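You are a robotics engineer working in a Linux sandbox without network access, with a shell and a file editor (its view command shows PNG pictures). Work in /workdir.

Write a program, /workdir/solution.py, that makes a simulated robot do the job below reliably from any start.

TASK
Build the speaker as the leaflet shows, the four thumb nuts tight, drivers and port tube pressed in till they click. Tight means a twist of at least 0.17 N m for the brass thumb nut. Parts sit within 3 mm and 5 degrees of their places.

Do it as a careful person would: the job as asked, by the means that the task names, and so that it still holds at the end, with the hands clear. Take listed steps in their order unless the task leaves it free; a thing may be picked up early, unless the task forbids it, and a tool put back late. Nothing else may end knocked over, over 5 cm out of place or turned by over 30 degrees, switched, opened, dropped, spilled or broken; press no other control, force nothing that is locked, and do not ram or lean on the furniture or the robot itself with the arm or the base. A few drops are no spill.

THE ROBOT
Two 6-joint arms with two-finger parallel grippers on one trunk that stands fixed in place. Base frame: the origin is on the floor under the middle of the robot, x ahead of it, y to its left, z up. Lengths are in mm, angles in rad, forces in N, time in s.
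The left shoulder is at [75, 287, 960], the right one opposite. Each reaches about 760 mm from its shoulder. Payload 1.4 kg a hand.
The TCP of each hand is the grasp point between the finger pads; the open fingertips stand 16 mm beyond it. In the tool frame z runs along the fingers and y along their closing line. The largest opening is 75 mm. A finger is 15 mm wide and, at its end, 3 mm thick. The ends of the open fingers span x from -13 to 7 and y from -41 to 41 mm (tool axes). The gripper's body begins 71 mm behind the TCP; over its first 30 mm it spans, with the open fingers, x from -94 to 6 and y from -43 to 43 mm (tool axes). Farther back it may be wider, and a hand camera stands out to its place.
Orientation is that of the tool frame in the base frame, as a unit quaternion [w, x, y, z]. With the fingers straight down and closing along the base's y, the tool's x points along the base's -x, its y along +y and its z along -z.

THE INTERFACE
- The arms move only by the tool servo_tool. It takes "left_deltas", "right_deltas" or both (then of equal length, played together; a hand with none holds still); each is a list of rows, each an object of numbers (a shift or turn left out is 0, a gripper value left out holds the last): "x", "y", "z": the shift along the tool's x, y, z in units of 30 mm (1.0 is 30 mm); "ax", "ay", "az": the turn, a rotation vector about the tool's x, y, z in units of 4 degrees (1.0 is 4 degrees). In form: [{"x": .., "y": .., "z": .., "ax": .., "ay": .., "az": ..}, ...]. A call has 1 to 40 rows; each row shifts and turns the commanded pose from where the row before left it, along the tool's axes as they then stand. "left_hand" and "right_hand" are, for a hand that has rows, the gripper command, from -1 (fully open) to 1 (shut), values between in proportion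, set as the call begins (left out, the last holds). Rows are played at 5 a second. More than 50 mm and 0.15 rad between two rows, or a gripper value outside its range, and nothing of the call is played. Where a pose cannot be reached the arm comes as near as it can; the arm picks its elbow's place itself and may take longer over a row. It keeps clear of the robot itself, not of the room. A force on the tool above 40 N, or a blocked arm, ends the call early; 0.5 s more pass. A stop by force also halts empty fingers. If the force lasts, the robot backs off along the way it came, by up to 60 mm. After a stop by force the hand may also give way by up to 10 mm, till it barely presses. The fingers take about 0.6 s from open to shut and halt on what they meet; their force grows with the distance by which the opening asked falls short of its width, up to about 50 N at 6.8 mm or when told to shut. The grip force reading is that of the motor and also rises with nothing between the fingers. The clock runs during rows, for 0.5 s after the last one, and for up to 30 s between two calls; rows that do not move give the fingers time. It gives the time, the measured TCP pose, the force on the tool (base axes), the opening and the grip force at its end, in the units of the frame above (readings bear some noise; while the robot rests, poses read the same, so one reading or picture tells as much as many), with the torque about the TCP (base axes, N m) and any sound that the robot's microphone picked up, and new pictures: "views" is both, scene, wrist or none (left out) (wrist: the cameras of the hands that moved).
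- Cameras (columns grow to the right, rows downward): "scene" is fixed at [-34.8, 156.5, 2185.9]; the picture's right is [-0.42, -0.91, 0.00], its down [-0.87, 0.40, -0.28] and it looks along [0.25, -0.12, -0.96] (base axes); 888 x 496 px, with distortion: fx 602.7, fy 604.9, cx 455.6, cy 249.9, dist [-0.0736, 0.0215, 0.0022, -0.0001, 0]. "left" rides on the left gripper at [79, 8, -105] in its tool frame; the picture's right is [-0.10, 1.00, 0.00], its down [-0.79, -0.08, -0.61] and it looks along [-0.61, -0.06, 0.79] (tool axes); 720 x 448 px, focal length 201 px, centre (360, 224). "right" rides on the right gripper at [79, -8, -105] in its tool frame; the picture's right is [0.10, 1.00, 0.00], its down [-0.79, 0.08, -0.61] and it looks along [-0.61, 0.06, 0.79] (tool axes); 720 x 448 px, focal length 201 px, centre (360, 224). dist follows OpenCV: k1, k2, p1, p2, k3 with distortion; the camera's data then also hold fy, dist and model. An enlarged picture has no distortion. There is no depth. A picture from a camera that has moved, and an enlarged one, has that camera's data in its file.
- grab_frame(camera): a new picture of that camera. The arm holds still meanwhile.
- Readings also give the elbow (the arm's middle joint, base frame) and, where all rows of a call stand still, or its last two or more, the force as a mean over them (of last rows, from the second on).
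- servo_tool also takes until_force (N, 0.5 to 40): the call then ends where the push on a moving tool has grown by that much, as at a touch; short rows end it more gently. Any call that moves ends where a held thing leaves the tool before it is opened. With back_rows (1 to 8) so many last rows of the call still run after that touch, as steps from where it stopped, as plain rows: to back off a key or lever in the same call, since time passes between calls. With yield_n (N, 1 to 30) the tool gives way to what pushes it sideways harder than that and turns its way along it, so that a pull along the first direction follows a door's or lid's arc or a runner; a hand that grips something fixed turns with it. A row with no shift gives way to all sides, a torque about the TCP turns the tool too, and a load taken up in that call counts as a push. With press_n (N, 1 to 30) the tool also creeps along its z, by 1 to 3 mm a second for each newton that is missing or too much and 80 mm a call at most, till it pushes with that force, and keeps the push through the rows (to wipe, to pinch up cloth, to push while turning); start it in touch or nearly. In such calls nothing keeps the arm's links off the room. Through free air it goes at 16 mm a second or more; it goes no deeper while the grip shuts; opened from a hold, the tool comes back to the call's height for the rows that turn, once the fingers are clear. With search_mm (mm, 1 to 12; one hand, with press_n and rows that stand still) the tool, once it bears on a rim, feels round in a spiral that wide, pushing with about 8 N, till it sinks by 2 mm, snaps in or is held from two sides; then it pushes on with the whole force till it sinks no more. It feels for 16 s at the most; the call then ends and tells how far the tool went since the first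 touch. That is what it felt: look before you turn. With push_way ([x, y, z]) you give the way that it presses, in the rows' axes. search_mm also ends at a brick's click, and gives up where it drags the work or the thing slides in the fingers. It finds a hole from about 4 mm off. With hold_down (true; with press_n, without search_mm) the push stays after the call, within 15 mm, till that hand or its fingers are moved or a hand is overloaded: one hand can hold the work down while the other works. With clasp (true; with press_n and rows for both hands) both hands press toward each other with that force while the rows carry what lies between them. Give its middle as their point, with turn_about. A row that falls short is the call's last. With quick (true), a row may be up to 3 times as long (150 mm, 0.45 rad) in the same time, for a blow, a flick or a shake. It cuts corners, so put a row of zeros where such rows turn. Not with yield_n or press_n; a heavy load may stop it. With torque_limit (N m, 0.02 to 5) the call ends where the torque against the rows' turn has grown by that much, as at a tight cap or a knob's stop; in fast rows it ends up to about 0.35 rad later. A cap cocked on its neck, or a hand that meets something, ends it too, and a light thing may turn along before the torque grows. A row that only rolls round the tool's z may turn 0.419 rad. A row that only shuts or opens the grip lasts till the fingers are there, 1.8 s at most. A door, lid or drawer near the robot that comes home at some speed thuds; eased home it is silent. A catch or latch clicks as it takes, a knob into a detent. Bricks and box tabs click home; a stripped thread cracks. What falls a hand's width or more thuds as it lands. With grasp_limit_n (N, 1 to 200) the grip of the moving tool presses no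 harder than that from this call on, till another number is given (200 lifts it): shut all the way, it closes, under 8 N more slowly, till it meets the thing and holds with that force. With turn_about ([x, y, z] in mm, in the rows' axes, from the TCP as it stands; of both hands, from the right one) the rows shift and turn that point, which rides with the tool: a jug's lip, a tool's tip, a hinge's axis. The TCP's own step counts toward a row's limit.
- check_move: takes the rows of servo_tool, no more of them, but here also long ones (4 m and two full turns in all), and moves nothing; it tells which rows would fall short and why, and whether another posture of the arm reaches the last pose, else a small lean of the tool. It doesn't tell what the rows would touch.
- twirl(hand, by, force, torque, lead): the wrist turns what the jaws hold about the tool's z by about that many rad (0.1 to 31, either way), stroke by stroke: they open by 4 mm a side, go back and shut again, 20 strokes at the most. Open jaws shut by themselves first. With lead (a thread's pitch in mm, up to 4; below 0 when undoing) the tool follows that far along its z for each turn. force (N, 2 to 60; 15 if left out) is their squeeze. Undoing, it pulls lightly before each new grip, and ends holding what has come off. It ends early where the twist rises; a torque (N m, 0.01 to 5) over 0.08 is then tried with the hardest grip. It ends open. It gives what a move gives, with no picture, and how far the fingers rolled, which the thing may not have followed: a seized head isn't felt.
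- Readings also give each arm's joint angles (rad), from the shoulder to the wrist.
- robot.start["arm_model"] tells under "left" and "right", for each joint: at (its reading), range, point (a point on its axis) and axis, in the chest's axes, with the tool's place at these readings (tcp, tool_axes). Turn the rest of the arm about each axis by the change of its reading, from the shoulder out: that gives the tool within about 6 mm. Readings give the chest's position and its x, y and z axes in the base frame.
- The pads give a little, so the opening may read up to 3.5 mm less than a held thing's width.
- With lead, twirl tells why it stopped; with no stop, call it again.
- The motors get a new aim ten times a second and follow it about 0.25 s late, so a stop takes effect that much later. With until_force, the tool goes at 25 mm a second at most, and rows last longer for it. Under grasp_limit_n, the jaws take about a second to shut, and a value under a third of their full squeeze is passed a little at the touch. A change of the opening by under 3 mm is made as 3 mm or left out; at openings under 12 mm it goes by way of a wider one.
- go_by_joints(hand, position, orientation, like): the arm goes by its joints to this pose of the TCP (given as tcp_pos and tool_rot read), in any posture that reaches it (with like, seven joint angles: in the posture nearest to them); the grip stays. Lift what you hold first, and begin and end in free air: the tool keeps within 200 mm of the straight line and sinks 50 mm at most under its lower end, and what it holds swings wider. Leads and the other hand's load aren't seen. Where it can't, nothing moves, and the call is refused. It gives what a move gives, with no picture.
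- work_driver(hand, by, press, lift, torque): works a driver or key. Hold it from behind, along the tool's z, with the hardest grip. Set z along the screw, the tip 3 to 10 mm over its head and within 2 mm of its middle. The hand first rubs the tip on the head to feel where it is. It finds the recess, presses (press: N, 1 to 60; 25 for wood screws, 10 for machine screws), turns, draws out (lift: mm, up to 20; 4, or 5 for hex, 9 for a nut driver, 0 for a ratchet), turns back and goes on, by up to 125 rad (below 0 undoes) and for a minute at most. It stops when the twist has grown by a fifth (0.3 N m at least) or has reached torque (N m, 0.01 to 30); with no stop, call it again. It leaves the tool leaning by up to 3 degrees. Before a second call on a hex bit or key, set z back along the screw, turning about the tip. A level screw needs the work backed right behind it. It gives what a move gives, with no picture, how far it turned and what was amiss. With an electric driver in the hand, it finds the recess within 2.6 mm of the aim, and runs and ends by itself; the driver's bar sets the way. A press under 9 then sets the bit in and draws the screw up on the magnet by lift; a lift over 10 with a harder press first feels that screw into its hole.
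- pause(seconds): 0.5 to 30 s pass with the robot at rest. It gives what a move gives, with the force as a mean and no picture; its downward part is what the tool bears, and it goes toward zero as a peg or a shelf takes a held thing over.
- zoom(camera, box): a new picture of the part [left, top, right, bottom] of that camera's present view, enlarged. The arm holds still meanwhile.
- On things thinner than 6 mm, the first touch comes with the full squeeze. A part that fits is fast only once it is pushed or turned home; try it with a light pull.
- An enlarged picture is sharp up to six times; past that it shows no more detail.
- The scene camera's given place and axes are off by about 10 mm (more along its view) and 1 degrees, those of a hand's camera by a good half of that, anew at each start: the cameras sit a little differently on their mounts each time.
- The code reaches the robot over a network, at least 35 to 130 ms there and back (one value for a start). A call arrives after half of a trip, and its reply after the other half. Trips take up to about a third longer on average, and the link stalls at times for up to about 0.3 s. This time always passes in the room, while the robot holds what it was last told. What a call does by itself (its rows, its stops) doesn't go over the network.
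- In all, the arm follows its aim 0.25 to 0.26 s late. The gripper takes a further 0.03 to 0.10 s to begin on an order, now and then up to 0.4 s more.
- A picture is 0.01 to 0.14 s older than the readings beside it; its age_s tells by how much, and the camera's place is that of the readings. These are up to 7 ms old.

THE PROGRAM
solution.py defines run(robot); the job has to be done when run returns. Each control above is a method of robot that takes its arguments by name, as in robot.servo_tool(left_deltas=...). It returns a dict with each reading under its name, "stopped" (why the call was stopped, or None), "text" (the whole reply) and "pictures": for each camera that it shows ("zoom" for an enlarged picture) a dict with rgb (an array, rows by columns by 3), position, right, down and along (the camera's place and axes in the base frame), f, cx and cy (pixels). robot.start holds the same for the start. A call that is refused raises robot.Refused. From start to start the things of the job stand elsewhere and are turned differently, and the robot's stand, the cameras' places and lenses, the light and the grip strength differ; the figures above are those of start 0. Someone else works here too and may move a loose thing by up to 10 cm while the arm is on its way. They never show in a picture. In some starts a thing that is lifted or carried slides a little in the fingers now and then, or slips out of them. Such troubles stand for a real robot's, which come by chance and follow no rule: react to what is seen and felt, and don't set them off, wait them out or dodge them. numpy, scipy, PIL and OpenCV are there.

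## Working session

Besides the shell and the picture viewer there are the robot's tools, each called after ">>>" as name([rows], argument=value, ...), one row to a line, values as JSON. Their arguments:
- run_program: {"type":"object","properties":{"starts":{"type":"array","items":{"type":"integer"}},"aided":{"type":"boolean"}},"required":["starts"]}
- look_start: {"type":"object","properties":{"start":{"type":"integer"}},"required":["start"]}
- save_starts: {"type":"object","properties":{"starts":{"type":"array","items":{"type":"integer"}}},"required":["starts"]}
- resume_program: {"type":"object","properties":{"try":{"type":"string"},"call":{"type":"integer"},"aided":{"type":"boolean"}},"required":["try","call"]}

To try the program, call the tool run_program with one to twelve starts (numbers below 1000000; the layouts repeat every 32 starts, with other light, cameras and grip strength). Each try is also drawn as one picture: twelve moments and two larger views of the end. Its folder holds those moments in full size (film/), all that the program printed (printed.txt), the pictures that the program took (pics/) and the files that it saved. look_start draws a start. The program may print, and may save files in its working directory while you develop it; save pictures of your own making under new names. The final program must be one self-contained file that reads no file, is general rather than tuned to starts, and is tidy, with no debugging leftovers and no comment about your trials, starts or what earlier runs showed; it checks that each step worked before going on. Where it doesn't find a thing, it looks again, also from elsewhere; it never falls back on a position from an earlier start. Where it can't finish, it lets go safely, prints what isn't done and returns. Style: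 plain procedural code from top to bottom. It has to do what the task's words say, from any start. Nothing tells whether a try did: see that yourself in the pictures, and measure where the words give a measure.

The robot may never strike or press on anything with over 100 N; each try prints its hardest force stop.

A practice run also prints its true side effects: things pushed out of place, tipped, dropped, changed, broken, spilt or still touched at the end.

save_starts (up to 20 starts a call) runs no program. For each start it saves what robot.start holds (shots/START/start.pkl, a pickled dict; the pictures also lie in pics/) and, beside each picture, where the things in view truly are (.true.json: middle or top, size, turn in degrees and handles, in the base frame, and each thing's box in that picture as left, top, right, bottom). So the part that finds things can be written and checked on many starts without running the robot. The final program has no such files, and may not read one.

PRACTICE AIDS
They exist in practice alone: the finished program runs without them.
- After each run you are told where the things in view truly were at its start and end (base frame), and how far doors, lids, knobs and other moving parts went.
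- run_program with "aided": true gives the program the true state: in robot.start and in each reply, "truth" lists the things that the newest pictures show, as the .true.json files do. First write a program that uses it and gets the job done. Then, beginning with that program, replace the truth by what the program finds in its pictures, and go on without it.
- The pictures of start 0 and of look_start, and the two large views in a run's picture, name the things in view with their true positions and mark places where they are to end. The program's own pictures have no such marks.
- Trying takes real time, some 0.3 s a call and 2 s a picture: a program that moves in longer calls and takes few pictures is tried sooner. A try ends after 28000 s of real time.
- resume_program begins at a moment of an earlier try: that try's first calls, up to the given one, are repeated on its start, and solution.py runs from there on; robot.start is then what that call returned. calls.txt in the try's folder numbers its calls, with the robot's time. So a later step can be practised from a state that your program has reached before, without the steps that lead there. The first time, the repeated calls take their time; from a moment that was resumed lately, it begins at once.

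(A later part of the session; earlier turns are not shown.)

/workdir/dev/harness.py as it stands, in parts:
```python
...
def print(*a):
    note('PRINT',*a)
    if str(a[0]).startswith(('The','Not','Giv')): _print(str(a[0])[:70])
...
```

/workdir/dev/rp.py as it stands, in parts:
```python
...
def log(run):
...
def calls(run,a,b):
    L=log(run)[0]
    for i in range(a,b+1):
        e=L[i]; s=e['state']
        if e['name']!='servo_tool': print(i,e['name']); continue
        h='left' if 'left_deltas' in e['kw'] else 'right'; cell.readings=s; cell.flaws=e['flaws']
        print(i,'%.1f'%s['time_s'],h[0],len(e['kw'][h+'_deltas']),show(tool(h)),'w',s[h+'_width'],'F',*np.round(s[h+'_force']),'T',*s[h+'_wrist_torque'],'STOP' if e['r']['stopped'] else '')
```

```bash
cd /workdir/dev && python3 - <<'E'
from rp import *
calls('035_start74',270,276); L=log('035_start74')[0]; print([ (i,L[i]['kw'].get('left_hand')) for i in range(270,276) if L[i]['name']=='servo_tool'])
L=log('035_start69')[0]; calls('035_start69',460,467)
for i in list(range(460,467)): print(np.degrees(np.array(L[i]['state']['right_joint angles'])[[0,1,3,4,5,6]]).round(1))
print([ (i,L[i]['r'].get('heard')) for i in range(505,520) if L[i]['r'].get('heard')])
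E
grep -B7 -m1 -A0 "#51[0-9] pressed True\|#52[0-9] pressed True" ../runs/035_start69/note.txt | cut -c1-60
```

```text
270 639.7 l 5 (401.9 -103.8 846.8 y-166.1 t29.7) w 20.1 F -0.0 0.0 -0.0 T 0.02 0.06 -0.04 
271 640.9 l 3 (401.2 -104.6 843.9 y-166.5 t29.3) w 19.8 F 0.0 -2.0 -1.0 T -0.13 0.05 -0.05 
272 642.1 l 2 (402.2 -106.3 847.1 y-166.3 t29.5) w 25.1 F 1.0 0.0 1.0 T -0.03 0.03 -0.01 
273 644.0 l 6 (390.5 -90.4 872.7 y-169.2 t28.2) w 25.1 F 4.0 -5.0 1.0 T 0.03 0.04 0.01 
274 zoom
275 645.4 l 38 (381.7 -76.4 856.8 y-171.4 t28.0) w 25.1 F -4.0 8.0 -1.0 T -0.03 -0.05 -0.02 STOP
276 647.2 l 6 (379.4 -68.2 849.6 y-172.2 t29.6) w 25.1 F 3.0 -4.0 7.0 T 0.08 0.03 0.0 
[(270, None), (271, None), (272, 0.33333333333333337), (273, None), (275, None)]
460 968.9 r 9 (305.4 -62.6 867.9 y135.9 t9.9) w 34.4 F -0.0 -0.0 1.0 T 0.03 0.02 0.01 
461 970.9 r 7 (304.7 -64.2 861.8 y135.7 t10.0) w 34.4 F 0.0 0.0 12.0 T 0.1 -0.12 -0.04 
462 972.1 r 3 (304.2 -63.9 861.3 y135.8 t10.1) w 34.4 F 2.0 0.0 15.0 T 0.18 -0.16 0.01 
463 973.5 r 4 (304.4 -65.0 860.4 y135.7 t10.2) w 34.4 F 0.0 -1.0 19.0 T 0.25 -0.25 -0.01 
464 974.8 r 4 (303.4 -65.6 859.2 y135.6 t10.5) w 34.6 F -0.0 -2.0 23.0 T 0.27 -0.25 0.0 
465 976.2 r 4 (302.3 -67.9 857.0 y135.5 t10.8) w 34.6 F -2.0 -1.0 25.0 T 0.32 -0.37 -0.05 
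466 977.8 r 5 (300.4 -70.1 852.9 y135.5 t11.4) w 34.7 F -1.0 -0.0 26.0 T 0.41 -0.39 -0.08 
467 980.5 r 11 (302.0 -66.5 890.7 y135.7 t11.4) w 34.4 F -1.0 -2.0 -1.0 T 0.01 -0.06 0.01 
[ 41.9  19.6 106.1  54.3  98.9  86.1]
[ 41.8  20.  107.1  53.2  99.   86.2]
[ 41.9  19.9 107.4  52.9  99.   86.2]
[ 41.8  18.8 109.1  51.   99.   86.1]
[ 41.8  17.7 111.   48.9  99.   86. ]
[ 41.7  16.7 112.8  47.2  99.   85.8]
[ 41.6  15.4 115.8  44.   98.9  85.5]
[(512, 'snap')]
1046 #506   press 30 F29 Tx -0.62
1049 #507 pressed False
1049 #507 CHECKPOINT press tweeter real 975 cpu 57
1051 #509   refit baffle 0.77 n146 [-0.0 0.3 -0.5|0.1 0.0 0.
1056 #511   press 10 F12 Tx -0.08
1057 #512 HEARD snap
1057 #512   press 14 F13 Tx -0.27
1059 #513 pressed True
```

```bash
cd /workdir && wc -l src/* && cat src/a_geometry* src/b_kinematics*
```

```text
  105 src/a_geometry.py
   84 src/b_kinematics.py
  114 src/c_shapes.py
  226 src/d_kinds.py
  149 src/e_moving.py
  149 src/f_seeing.py
  415 src/g_survey.py
  153 src/h_planning.py
  217 src/i_handling.py
  303 src/j_building.py
 1915 total
"""Builds the speaker kit. Lengths are in mm; a pose is a 4 x 4 matrix in the base frame."""
from functools import lru_cache
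from types import SimpleNamespace

import cv2
import numpy as np
from scipy import ndimage
from scipy.optimize import least_squares
from scipy.spatial import ConvexHull
from scipy.spatial.transform import Rotation

HANDS = ('left', 'right')
TABLE = 740.0
UP = np.array([0.0, 0.0, 1.0])

cell = SimpleNamespace()


class Record(SimpleNamespace):
    """Named values; a record is equal only to itself."""
    __eq__, __ne__, __hash__ = object.__eq__, object.__ne__, object.__hash__


class Trouble(Exception):
    """An attempt did not work; another one may."""


class Defeat(Exception):
    """The job cannot be finished."""


# ---------------------------------------------------------------- geometry

def unit(v):
    v = np.asarray(v, float)
    return v / np.maximum(np.linalg.norm(v, axis=-1, keepdims=True), 1e-9)


def shift(x=0.0, y=0.0, z=0.0):
    at = np.stack(np.broadcast_arrays(x, y, z), -1)
    pose = np.tile(np.eye(4), at.shape[:-1] + (1, 1))
    pose[..., :3, 3] = at
    return pose


def spin(axis, degrees):
    angle = np.radians(degrees)
    i, j = {'x': (1, 2), 'y': (2, 0), 'z': (0, 1)}[axis]
    pose = np.tile(np.eye(4), np.shape(angle) + (1, 1))
    pose[..., i, i] = pose[..., j, j] = np.cos(angle)
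    pose[..., j, i], pose[..., i, j] = np.sin(angle), -np.sin(angle)
    return pose


def frame(at, axes):
    pose = shift(*at)
    pose[:3, :3] = Rotation.from_matrix(axes).as_matrix()
    return pose


def inv(pose):
    return np.linalg.inv(pose)


def apply(pose, points):
    points = np.asarray(points, float)
    if points.ndim == 1:
        return pose[..., :3, :3] @ points + pose[..., :3, 3]
    return points @ np.swapaxes(pose[..., :3, :3], -1, -2) + pose[..., None, :3, 3]


def nudge(pose, twist):
    """The pose, shifted by twist[:3] and turned about its own origin by the rotation vector twist[3:] (rad)."""
    moved = shift(*(pose[:3, 3] + twist[:3]))
    moved[:3, :3] = Rotation.from_rotvec(twist[3:]).as_matrix() @ pose[:3, :3]
    return moved


def twist_between(a, b):
    turn = b[..., :3, :3] @ np.swapaxes(a[..., :3, :3], -1, -2)
    return np.concatenate([b[..., :3, 3] - a[..., :3, 3], Rotation.from_matrix(turn).as_rotvec()], -1)


def gap(a, b):
    """Distance (mm) and angle (degrees) between two poses."""
    twist = twist_between(a, b)
    return np.linalg.norm(twist[..., :3], axis=-1), np.degrees(np.linalg.norm(twist[..., 3:], axis=-1))


def heading(pose):
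    return np.degrees(np.arctan2(pose[..., 1, 0], pose[..., 0, 0]))


def level(pose, z):
    return shift(*pose[:2, 3], z) @ spin('z', heading(pose))


def product(*families):
    """Every product of one pose from each family."""
    poses = np.eye(4)[None]
    for family in families:
        poses = (poses[:, None] @ np.reshape(family, (-1, 4, 4))).reshape(-1, 4, 4)
    return poses


# ---------------------------------------------------------------- the arms

FEET = {'left': shift(60, 300, 960), 'right': shift(60, -300, 960)}
UPPER_ARM, FOREARM, CRANK, WRIST = 264.0, 252.3, 13.75, 74.0
WRIST_TO_TCP = np.array([44.3, 0.0, 166.3])
JOINT_LOW = np.array([-140.0, -88.0, 42.0, -88.0, -88.0, -118.0])
JOINT_HIGH = np.array([140.0, 118.0, 175.0, 88.0, 88.0, 118.0])

# What the readings do not know: 6 joint offsets (degrees), the sag of 4 joints (degrees per metre of lever),
# the foot's shift and lean, and the camera's shift and turn on its mount.
FLAWS_USUAL = np.r_[np.zeros(6), 2.5, -3.0, 12.5, 13.0, np.zeros(11)]
FLAWS_SPREAD = np.r_[np.full(6, 2.5), 2.0, 2.0, 2.5, 2.5, 4.0, 4.0, 4.0, 0.5, 0.5, 4.0, 4.0, 8.0, 0.5, 0.5, 0.5]


def links(joints):
    """Frames at the shoulder, elbow, wrist bend, wrist swing and TCP, from the arm's foot."""
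    q = np.moveaxis(joints, -1, 0)
    shoulder = spin('z', -q[0]) @ shift(20) @ spin('y', q[1])
    elbow = shoulder @ shift(z=UPPER_ARM) @ spin('y', q[2] - CRANK)
    bend = elbow @ shift(z=FOREARM) @ spin('y', q[3] + CRANK)
    swing = bend @ shift(z=WRIST) @ spin('x', -q[4])
    return shoulder, elbow, bend, swing, swing @ spin('z', -q[5]) @ shift(*WRIST_TO_TCP)


def solve_joints(tool):
    """Joint angles (degrees) for tool poses given from the arm's foot; an arm that is too short comes out straight."""
    wrist = apply(tool, -WRIST_TO_TCP)
    azimuth = np.degrees(np.arctan2(wrist[..., 1], wrist[..., 0]))
    axes = spin('z', -azimuth) @ tool
    pitch = np.arctan2(axes[..., 0, 2], axes[..., 2, 2]) % (2 * np.pi)
    out = np.hypot(wrist[..., 0], wrist[..., 1]) - 20 - WRIST * np.sin(pitch)
    up = wrist[..., 2] - WRIST * np.cos(pitch)
    fold = np.arccos(np.clip((out ** 2 + up ** 2 - UPPER_ARM ** 2 - FOREARM ** 2) / (2 * UPPER_ARM * FOREARM), -1, 1))
    lean = np.arctan2(out, up) - np.arctan2(FOREARM * np.sin(fold), UPPER_ARM + FOREARM * np.cos(fold))
    swing, roll = np.arcsin(np.clip(axes[..., 1, 2], -1, 1)), -np.arctan2(axes[..., 1, 0], axes[..., 1, 1])
    joints = np.degrees(np.stack([np.radians(-azimuth), lean, fold, pitch - lean - fold, swing, roll], -1))
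    return joints + (0, 0, CRANK, -CRANK, 0, 0)


def joint_errors(flaws, joints):
    *hinges, tool = links(joints)
    weight_at = apply(tool, np.array([-44.0, 0.0, -110.0]))
    axes = [hinge[..., :3, 1] for hinge in hinges[:3]] + [-hinges[3][..., :3, 0]]
    errors = np.zeros(np.shape(joints)) + flaws[:6]
    for j, (hinge, axis) in enumerate(zip(hinges, axes)):
        errors[..., j + 1] += flaws[6 + j] * np.cross(axis, hinge[..., :3, 3] - weight_at)[..., 2] / 1000
    return errors


def true_foot(hand, flaws):
    return nudge(FEET[hand], np.r_[flaws[10:13], np.radians(flaws[13:15]), 0])


def true_tool(hand, flaws, read):
    joints = solve_joints(inv(FEET[hand]) @ read)
    return true_foot(hand, flaws) @ links(joints + joint_errors(flaws, joints))[-1]


def true_mount(hand, flaws):
    return nudge(cell.mounts[hand], np.r_[flaws[15:18], np.radians(flaws[18:])])


def true_camera(hand, flaws, told):
    return true_tool(hand, flaws, told @ inv(cell.mounts[hand])) @ true_mount(hand, flaws)


def joints_for(hand, tool):
    """The joint readings at which the tool truly stands at these poses."""
    flaws = cell.flaws[hand]
    joints = solve_joints(inv(true_foot(hand, flaws)) @ tool)
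    return joints - joint_errors(flaws, joints - flaws[:6])


def tool_for(hand, joints):
    flaws = cell.flaws[hand]
    return true_foot(hand, flaws) @ links(joints + joint_errors(flaws, joints))[-1]


def leeway(hand, tool):
    """Degrees between the joints and their nearest stop at these poses."""
    joints = joints_for(hand, tool)
    return np.minimum(joints - JOINT_LOW, JOINT_HIGH - joints).min(-1)
```

```bash
cd /workdir && cat src/d_kinds* src/e_moving*
```

```text
# ---------------------------------------------------------------- the things of the job

def define(name, solids, edges, spills=np.zeros((0, 4, 4)), floor=None, **more):
    """A kind of thing, in its own frame.

    edges(eye, up)  the edge points to look for, by shade
    colour          the shade by which it stands out from afar
    rests, spills   the ways in which it lies at first, and after a fall
    stages          the ways in which it can be set down
    floor           the half sizes and the height of a surface on which other things may lie
    """
    points = skin(solids, 7.0)
    centre = (points.min(0) + points.max(0)) / 2
    size = np.linalg.norm(points - centre, axis=1).max()
    return Record(name=name, solids=solids, planes=planes_of(solids), edges=edges, points=points, middle=centre, size=size,
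                  spills=spills, floor=floor, **more)


def middle(thing):
    return apply(thing.pose, thing.kind.middle)


def turns(count):
    return spin('z', np.arange(count) * 360 / count)


def resting(solids, *ways, axis='y', sector=360):
    """Poses on a plane at height 0. A way of resting is a tilt about the axis, and the number of headings to try in the sector."""
    poses = [np.zeros((0, 4, 4))]
    for tilt, headings in ways:
        tipped = apply(spin(axis, tilt), np.vstack(solids))
        centre = (tipped.min(0) + tipped.max(0)) / 2
        poses.append(product(spin('z', np.arange(headings) * sector / headings), shift(-centre[0], -centre[1], -tipped[:, 2].min()), spin(axis, tilt)))
    return np.vstack(poses)


def pinches(span, depth, lines, leans=np.arange(-21, 43, 7)):
    """Grips that close to a span along the y of each line, with the fingertips that deep past it."""
    return span, product(lines, spin('y', 180 - leans), shift(z=depth - 16))


def mirrored(solid, *signs):
    return [solid * (x, y, 1) for x, y in signs]


ENDS, SIDES, CORNERS = [(1, 1), (-1, 1)], [(1, 1), (1, -1)], [(1, 1), (-1, -1), (1, -1), (-1, 1)]
EITHER_WAY = spin('z', [0, -5, 5, 180, 175, 185])
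UNIQUE, BOX, ROUND, ALL_ROUND = turns(1), product(turns(2), spin('x', [0, 180])), turns(24), np.arange(-180, 180, 7.5)
BOARD_TOP, RIM = TABLE + 8, TABLE + 85

# A parts board has its origin on its green surface.
BOARD_RIM = mirrored(block(-160, 160, 134, 140, -8, 4), *SIDES) + mirrored(block(154, 160, -140, 140, -8, 4), *ENDS)


def board_edges(eye, up):
    inner = np.vstack([rectangle(154, 134, z, 5.0) for z in (0, 4)])
    faces_eye = np.cross(inner[:, 3:], eye - inner[:, :3])[:, 2] > 0
    return [('green', inner[faces_eye == (inner[:, 2] == 0)]), ('wood', outline(block(-160, 160, -140, 140, -8, 4), eye, 5.0))]


BOARD = define('parts board', BOARD_RIM + [block(-160, 160, -140, 140, -8, 0)], board_edges, symmetry=UNIQUE, floor=(160, 140, 0))

# The cabinet has its origin in the middle of its rim; x runs from the terminals to the port.
STUDS, STUD_TOP = [(124 * x, 40 * y) for x, y in CORNERS], 24.0
PEGS, SLOT = [(-64, -18), (-26, 18)], -2.0
RIBS = [block(x - 1.4, x + 1.4, -29, 29, -70, -60) for x in (-112, -76, 32, 68)]
SLOT_POSTS = [post + (SLOT, 0, 0) for post in mirrored(block(5.25, 11.2, 36, 43, -70, -4), *CORNERS)]
RED_TERMINAL = block(-156, -140, 5, 19, -58, -44)
CABINET_SOLIDS = (mirrored(block(-140, 140, 43, 55, -85, 0), *SIDES) + mirrored(block(128, 140, -55, 55, -85, 0), *ENDS)
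                  + mirrored(block(114, 128, 30, 43, -70, 0), *CORNERS) + SLOT_POSTS + RIBS + mirrored(RED_TERMINAL, *SIDES)
                  + [block(x - 3, x + 3, y - 3, y + 3, 0, STUD_TOP) for x, y in STUDS] + [block(-140, 140, -55, 55, -85, -70)])


def cabinet_edges(eye, up):
    half = [(114, -43), (114, -30), (128, -30), (128, 30), (114, 30), (114, 43)]
    inner = loop([(x * side, y * side, 0) for side in (1, -1) for x, y in half], 4.0)
    faces_eye = np.cross(inner[:, 3:], eye - inner[:, :3])[:, 2] > 8
    light = [inner[faces_eye & (np.abs(inner[:, 0] - SLOT) > 14)] - (0, 0, 69.5, 0, 0, 0)]
    for x in (rib[:, 0].mean() for rib in RIBS):
        side = np.sign(eye[0] - x)
        if abs(eye[0] - x) > 35:
            face = loop([(x + 1.35 * side, y * side, z) for y, z in ((-28, -60.3), (28, -60.3), (28, -69.5), (-28, -69.5))])
            light.append(face[face[:, 5] == 0])
    tops = np.vstack([rectangle(2.95, 3.5, 0, 2.0) + (*post[:, :2].mean(0), -4, 0, 0, 0) for post in SLOT_POSTS])
    light.append(tops[np.abs(tops[:, 1]) < 42.5])
    return [('wood', rectangle(140, 55, 0, 4.0)), ('wood', flip(inner)), ('light', np.vstack(light)), ('red', outline(RED_TERMINAL, eye, 3.0))]


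CABINET = define('cabinet', CABINET_SOLIDS, cabinet_edges, colour='wood', rests=product(EITHER_WAY, shift(z=85)), symmetry=UNIQUE, floor=(136, 51, -70),
                 grips=[pinches(19, 14, product(shift(SLOT, 0, -14), turns(2), shift(y=45.5), turns(2), shift(4)))], stages=product(turns(24), shift(z=85)))

# The crossover has its origin on top of its plate.
CROSSOVER_SOLIDS = [drum(11.9, 0, 25.8), block(-27, 27, -26, 26, -2, 0), drum(5.25, 0, 15, -17.8, 17.1), block(12, 24, -23.2, -15.4, 0, 8)]


def crossover_edges(eye, up):
    holes = np.vstack([flip(ring(2.6, 0, 19 * side, 18 * side, 12)) for side in (1, -1)])
    return [('orange', joint_outline(CROSSOVER, eye)), ('orange', holes), ('lemon', outline(CROSSOVER_SOLIDS[2], eye)),
            ('white', outline(CROSSOVER_SOLIDS[3][1::2], eye))]


CROSSOVER = define('crossover', CROSSOVER_SOLIDS, crossover_edges, colour='orange', rests=product(turns(24), shift(z=6)), symmetry=UNIQUE,
                   grips=[pinches(24, 4, product(shift(z=17), turns(2), spin('z', np.arange(-90, 11, 10))))], stages=product(turns(12), shift(z=6)),
                   spills=product(turns(24), shift(z=12), np.vstack([spin(axis, [-20, 20]) for axis in 'xy'])))

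PAD_SOLID = rounded(15, 27, 20, 4)


def pad_edges(eye, up):
    axis = np.argmax(np.abs(up))
    top = PAD_SOLID[PAD_SOLID[:, axis] * np.sign(up[axis]) > PAD_SOLID[:, axis].max() - 1.8]
    return [('grey', outline(PAD_SOLID, eye)), ('light', outline(top, eye, 3.0))]


PAD = define('damping pad', [PAD_SOLID], pad_edges, colour='light', rests=resting([PAD_SOLID], (0, 12), sector=180), symmetry=BOX,
             spills=np.vstack([resting([PAD_SOLID], (90, 12), axis=axis, sector=180) for axis in 'xy'] + [resting([PAD_SOLID], (28, 24), (55, 24))]),
             stages=np.vstack([resting([PAD_SOLID], (0, 6), sector=180)] + [resting([PAD_SOLID], (18, 8), (90, 5), axis=axis) for axis in 'xy']),
             grips=[pinches(30, 4, product(shift(0, [-14, 0, 14], 15), spin('z', 90))), pinches(54, 4, shift(z=16)),
                    pinches(54, -2, UNIQUE, ALL_ROUND), pinches(30, -8, spin('z', 90), np.arange(37.5, 143, 7.5)),
                    pinches(40, 4, product(shift(10), spin('y', 90), spin('z', 90)))])

BRACE_SOLID = rounded(42, 4.5, 34, 1.2)


def brace_edges(eye, up):
    side = np.sign(eye[1])
    window = ring(20, 4.5) @ np.kron(np.eye(2), spin('x', -90 * side)[:3, :3]).T
    ends = [edges[np.abs(edges[:, 4]) > 0.9] for edges in (outline(BRACE_SOLID, eye, 0.5), rectangle(41.65, 3.5, 33.65, 0.5))]
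    return [('timber', np.vstack([outline(BRACE_SOLID, eye, 3.0), *ends, flip(window) if abs(eye[1]) > 25 else window[:0]]))]


def window_pinches(span, turn, out, leans):
    """Grips for a brace that lies flat, with one finger in its window."""
    line = spin('y', turn) @ shift(out) @ spin('x', -90) @ spin('z', 90)
    return span, np.vstack([pinches(span, 3.5 - lean / 10, product(line, turns(2), shift(3 - lean / 5.5)), np.array([lean]))[1] for lean in leans])


BRACE_HOLDER = shift(-30, 85) @ spin('z', 90)
BRACE = define('window brace', [BRACE_SOLID], brace_edges, colour='wood', rests=resting([BRACE_SOLID], (0, 12), sector=180), symmetry=BOX,
               spills=product(turns(24)[:12], shift(z=[5, 22]), np.vstack([UNIQUE, *(spin(axis, [-38, -18, 18, 38]) for axis in 'xy')]), spin('x', 90)),
               stages=resting([BRACE_SOLID], (0, 9), (90, 6), axis='x', sector=180),
               grips=[pinches(9, 7, shift(3, 0, 26)), window_pinches(24, 0, 30, (0, 20, 40, 45, 50)), window_pinches(16, 90, 26, (0, 20))])

# The baffle has its origin on its white top face.
WOOFER_HOLES, TWEETER_HOLE, PORT_HOLE = (-82.0, 32.0), -25.0, 92.4
BAFFLE_SOLID = rounded(140, 55, 6, 2.5) - (0, 0, 6)
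BAFFLE_HOLES = np.vstack([ring(24.4, 0, x) for x in WOOFER_HOLES] + [ring(16.5, 0, TWEETER_HOLE, 0, 36), ring(15.4, 0, PORT_HOLE, 0, 36)]
                         + [ring(3.3, 0, x, y, 12) for x, y in STUDS])


def baffle_edges(eye, up):
    return [('white', rectangle(139.2, 54.2, -0.3, 4.0)), ('white', flip(BAFFLE_HOLES))]


BAFFLE = define('baffle', [BAFFLE_SOLID], baffle_edges, colour='white', rests=product(EITHER_WAY, shift(z=26)), symmetry=UNIQUE, floor=(140, 55, 0),
                grips=[pinches(17, 4, product(shift(-0.5, 0, -6.5), spin('z', [90, -90])))], stages=product(turns(24), shift(z=12)),
                spills=product(EITHER_WAY, shift(z=[12, 50, 95]), spin('y', [-15, 0, 15])))

# The round parts have their origin in the middle of their top face.
NUT_SOLIDS = [lathe((11.2, 0), (11.95, -0.75), (11.95, -9.2), (11.2, -10)), drum(7, -15, -10)]
WOOFER_SOLIDS = [lathe((28, 0), (29, -1), (29, -9)), lathe((23.5, -9), (23.5, -14), (16, -30)), lathe((17, -30), (17, -40), (16, -41))]
TWEETER_SOLIDS = [lathe((20.3, 0), (21, -0.7), (21, -8.8)), drum(15.5, -27, -9)]
TUBE_SOLIDS = [lathe((17.9, 0), (18.9, -1), (18.9, -9.1)), lathe((14.25, -9), (14.25, -52.7), (12.9, -54))]


def nut_edges(eye, up):
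    return [('brass', joint_outline(NUT, eye, 1.5)), ('light', np.vstack([flip(ring(3.3, 0, count=16)), ring(3.3, -15, count=16)]))]


def woofer_edges(eye, up):
    cone = ring(19.2, -2.5)
    cone[:, :3] += (eye - cone[:, :3]) * 2.5 / max(eye[2] + 2.5, 20)
    inner = ('yellow', cone) if eye[2] > 20 else ('dark', flip(ring(23.5, -9.6)))
    return [('dark', outline(WOOFER_SOLIDS[0], eye)), ('dark', outline(WOOFER_SOLIDS[2], eye)), inner]


def tweeter_edges(eye, up):
    magnet = outline(TWEETER_SOLIDS[1], eye, 1.5)
    return [('dark', outline(TWEETER_SOLIDS[0], eye, 1.5)), ('metal', magnet if up[2] < 0.7 else magnet[:0])]


def tube_edges(eye, up):
    return [('red', joint_outline(TUBE, eye, 1.5))]


def round_kind(name, solids, edges, colour, depth, foot, rests, lying):
    """A round part is held by its widest ring, that far below its top face; upside down, by its foot (a width and a depth)."""
    leans = np.arange(-135, 136, 7.5)
    grips = [pinches(2 * solids[0][:, 0].max(), 4, shift(z=-depth), leans), pinches(foot[0], 4, shift(z=-foot[1]), 180 + leans[11:-11])]
    return define(name, solids, edges, colour=colour, symmetry=ROUND, grips=grips, rests=resting(solids, (0, 1), *rests),
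                  spills=resting(solids, (180, 1), (155, 8), (lying, 16), (lying - 22, 12), (20, 8)), stages=resting(solids, (0, 1), (lying, 12), (105, 8), (180, 1)))


NUT = round_kind('thumb nut', NUT_SOLIDS, nut_edges, 'yellow', 5, (23.9, 8.5), [(32, 8), (90, 12), (180, 1)], 90)
NUT.stages = np.vstack([NUT.stages, resting(NUT_SOLIDS, (20, 8))])
WOOFER = round_kind('woofer', WOOFER_SOLIDS, woofer_edges, 'yellow', 3, (34, 36), [], 69)
TWEETER = round_kind('tweeter', TWEETER_SOLIDS, tweeter_edges, 'dark', 3, (31, 21), [], 72)
TUBE = round_kind('port tube', TUBE_SOLIDS, tube_edges, 'red', 4, (28.5, 46), [(85, 24), (180, 1)], 85)
for short, length in ((NUT, 15), (TUBE, 54)):
    short.grips.append(pinches(length, 4, shift(z=-length / 2) @ spin('x', [90, -90]), np.zeros(1)))

# What stands round the job: the robot's chest, and the leaflet, whose origin is in the middle of its foot.
CHEST = define('chest', [block(60, 165, -430, 430, TABLE, 900)], None)
SHEET = apply(spin('y', 27), block(0, 2, -210, 210, 0, 297))
LEAFLET = define('leaflet', [block(x, 150, -212, 212, 0, 2 * x + 20) for x in range(0, 130, 10)], lambda eye, up: [('white', outline(SHEET, eye, 6.0))])
LEAFLET.planes = planes_of([SHEET])


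def leaflet_step(kind, places, engages, within, rests=0.0, gape=10.0, force=200, slack=4.0, wiggle=0.0):
    """A step of the leaflet. The places are in the cabinet's frame. On its way down the part engages between two heights over its
    place, lined up within so many mm and wiggled by so many degrees. It is let go at the height where it rests, the jaws parting
    by the gape, and must then be seen within the slack."""
    return Record(kind=kind, places=places, engages=engages, within=within, rests=rests, gape=gape, force=force, slack=slack, wiggle=wiggle)


STEPS = {step.kind: step for step in [
    leaflet_step(CROSSOVER, [shift(-45, 0, -67.5)], (13, 13), 0.8, gape=8),
    leaflet_step(PAD, [shift(x, 0, -50) for x in (-94, 50)], (10, 10), 1.0, rests=4, gape=4, force=8, slack=2.2),
    leaflet_step(BRACE, [shift(SLOT, 0, -36) @ spin('z', 90)], (70, 66), 0.7, wiggle=2.9),
    leaflet_step(BAFFLE, [shift(z=12)], (24, 24), 1.0, gape=8, wiggle=1.0),
    leaflet_step(NUT, [shift(x, y, 32.5) for x, y in STUDS], (6.5, 6.5), 0.9, slack=5),
    leaflet_step(WOOFER, [shift(x, 0, 21) for x in WOOFER_HOLES], (32, 8), 1.3, rests=3, gape=8, slack=9),
    leaflet_step(TWEETER, [shift(TWEETER_HOLE, 0, 21)], (18, 16), 1.0, rests=3, gape=8, slack=8),
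    leaflet_step(TUBE, [shift(PORT_HOLE, 0, 21)], (45, 42), 1.2, rests=3, gape=8, slack=9)]}


# ---------------------------------------------------------------- moving

MAP_CORNER, MAP_SIZE = np.array([60, -760]), np.array([860, 1520])
SWING = np.array([0.45, 0.0, 0.0, 0.0, -0.5, 0.6])
PARKED = {'left': np.array([-45.0, -25, 110, 72, 0, 0]), 'right': np.array([55.0, -25, 110, 72, 0, 0])}


def call(name, **arguments):
    try:
        reply = getattr(cell.robot, name)(**arguments)
    except cell.robot.Refused as refusal:
        raise Trouble(f'{name} was refused: {refusal}') from None
    if reply.get('time_s') is not None:
        cell.readings.update(reply)
    cell.sounds += str(reply.get('heard') or '')
    return reply


def read_tool(hand):
    axes = Rotation.from_quat(np.roll(cell.readings[hand + '_tool_rot'], -1)).as_matrix()
    return frame(cell.readings[hand + '_tcp_pos'], axes)


def tool(hand):
    return true_tool(hand, cell.flaws[hand], read_tool(hand))


def width(hand):
    return cell.readings[hand + '_width']


def stance(x, y, z, yaw=0.0, tilt=0.0):
    """The tool pointing down, its fingertips tilted away from its camera's side."""
    return shift(x, y, z) @ spin('z', yaw) @ spin('y', 180 - np.asarray(tilt))


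def height_map(things, margin):
    """The height of whatever lies within the margin of each square millimetre."""
    solids = [apply(thing.pose, solid) for thing in things for solid in thing.kind.solids]
    heights = np.full(MAP_SIZE, TABLE, 'float32')
    for solid in sorted(solids, key=lambda corners: corners[:, 2].max()):
        outline = cv2.convexHull(np.round(solid[:, :2] - MAP_CORNER)[:, ::-1].astype('int32'))
        cv2.fillConvexPoly(heights, outline, float(solid[:, 2].max()))
    return cv2.dilate(heights, cv2.getStructuringElement(cv2.MORPH_ELLIPSE, (2 * margin + 1,) * 2))


def headroom(heights, poses, points):
    """How far points that ride on these poses could be lowered before they touch."""
    room = []
    for some in np.array_split(np.float32(poses), 1 + len(poses) // 300):
        placed = np.float32(points) @ some[:, :3, :3].transpose(0, 2, 1) + some[:, None, :3, 3]
        x, y = (np.clip(placed[..., k] - (MAP_CORNER[k] - 0.5), 0, MAP_SIZE[k] - 1).astype('int32') for k in (0, 1))
        room.append((placed[..., 2] - heights[x, y]).min(1))
    return np.concatenate(room)


def standing(*left_out):
    return [thing for thing in cell.things if thing is not cell.held and thing not in left_out]


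def aims_for(hand, way, extra=0.0):
    """The commands that bring the tool to these poses, given how far the soft joints lagged last."""
    joints = joints_for(hand, np.asarray(way)) + cell.lags[hand] + extra
    return FEET[hand] @ links(np.clip(joints, JOINT_LOW - (0, 0, 10, 0, 0, 0), JOINT_HIGH))[-1]


def servo(hand, aims, pace=30.0, opening=None, rest=1, **options):
    """Play the way through these commanded poses, at most that many mm a row. Tells whether the torque limit ended it."""
    rows, last = [], cell.aims[hand]
    for aim in aims:
        distance, angle = gap(last, aim)
        count = int(max(distance / pace, angle / min(pace / 2, 24 if 'quick' in options else 8))) + 1
        step = twist_between(last, aim) / count
        for k in range(count):
            back = nudge(last, step * k)[:3, :3].T
            values = np.r_[back @ step[:3] / 30, np.degrees(back @ step[3:]) / 4]
            rows.append(dict(zip(('x', 'y', 'z', 'ax', 'ay', 'az'), values.tolist())))
        last = aim
    rows += [{'x': 0.0}] * rest
    if opening is not None:
        options[hand + '_hand'] = float(np.clip(1 - opening / 37.5, -1, 1))
    for first in range(0, len(rows), 40):
        stopped = call('servo_tool', **{hand + '_deltas': rows[first:first + 40]}, **options)['stopped']
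        if stopped:
            cell.aims[hand] = read_tool(hand)
            if 'torque_limit' in options:
                return True
            raise Trouble(stopped)
    cell.aims[hand] = last
    return False


def renew_aim(hand):
    """A stop leaves the commanded pose unknown by some mm; in free air, set it outright."""
    aim = cell.aims[hand]
    call('go_by_joints', hand=hand, position=aim[:3, 3].tolist(), like=list(cell.readings[hand + '_joint angles']),
         orientation=np.roll(Rotation.from_matrix(aim[:3, :3]).as_quat(), 1).tolist())


def grip(hand, opening, force=200):
    servo(hand, [], opening=opening, rest=2 if force > 50 else 5, grasp_limit_n=force)


def note_lag(hand, trust=1.0):
    aim, read = (solve_joints(inv(FEET[hand]) @ pose) for pose in (cell.aims[hand], read_tool(hand)))
    cell.lags[hand] += trust * (aim - read - cell.lags[hand])


def push(hand, *way, pace=5.0, **options):
    return servo(hand, aims_for(hand, way), pace, **options)


def come_down(hand, goal, drop, way=(), pace=12.0, **options):
    """Come to a pose from above and from one side, so that each joint's play is taken up the same way every time."""
    down = shift(z=[drop, drop - 1, 7, 4.5, 2.5, 1, 0]) @ goal
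    aims = aims_for(hand, [*way, down[0], *down])
    aims[-8] = aims_for(hand, down[0], SWING)
    servo(hand, aims, pace, **options)


def settle(hand, goal, way=(), pace=15.0, trust=0.6, **options):
    """Come to a pose in free air, and learn the joints' lag there."""
    come_down(hand, goal, 11, way, pace, **options)
    note_lag(hand, trust)


def park(hand):
    travel(hand, tool_for(hand, PARKED[hand]), 40)


def travel(hand, goal, opening=None):
    """Go to a pose by way of the joints, over everything that stands in between."""
    if leeway(hand, goal) < -12:
        raise Trouble('a place is out of reach')
    if cell.active != hand:
        park(cell.active)
    cell.active = hand
    start, end = joints_for(hand, tool(hand)), joints_for(hand, goal)
    way = tool_for(hand, np.linspace(start, end, int(np.abs((end - start) / (1, 1, 1, 1.5, 1.5, 1.7)).max() / 4.2) + 2))
    points = hand_points(max(width(hand), opening or 0))
    if cell.held:
        points = np.vstack([points, apply(cell.in_hand, cell.held.kind.points)])
    needed = way[:, 2, 3] + np.maximum(18 - headroom(height_map(standing(), 14), way, points), 0)
    apart = np.abs(np.subtract.outer(*[np.arange(len(way))] * 2))
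    way[:, 2, 3] = (needed - 25 * np.maximum(apart - 1, 0)).max(1)
    way = way if way[-1, 2, 3] > goal[2, 3] + 11 else way[:-1]
    settle(hand, goal, way, 32.0 if cell.held else 45.0, 1.0, opening=opening)
```

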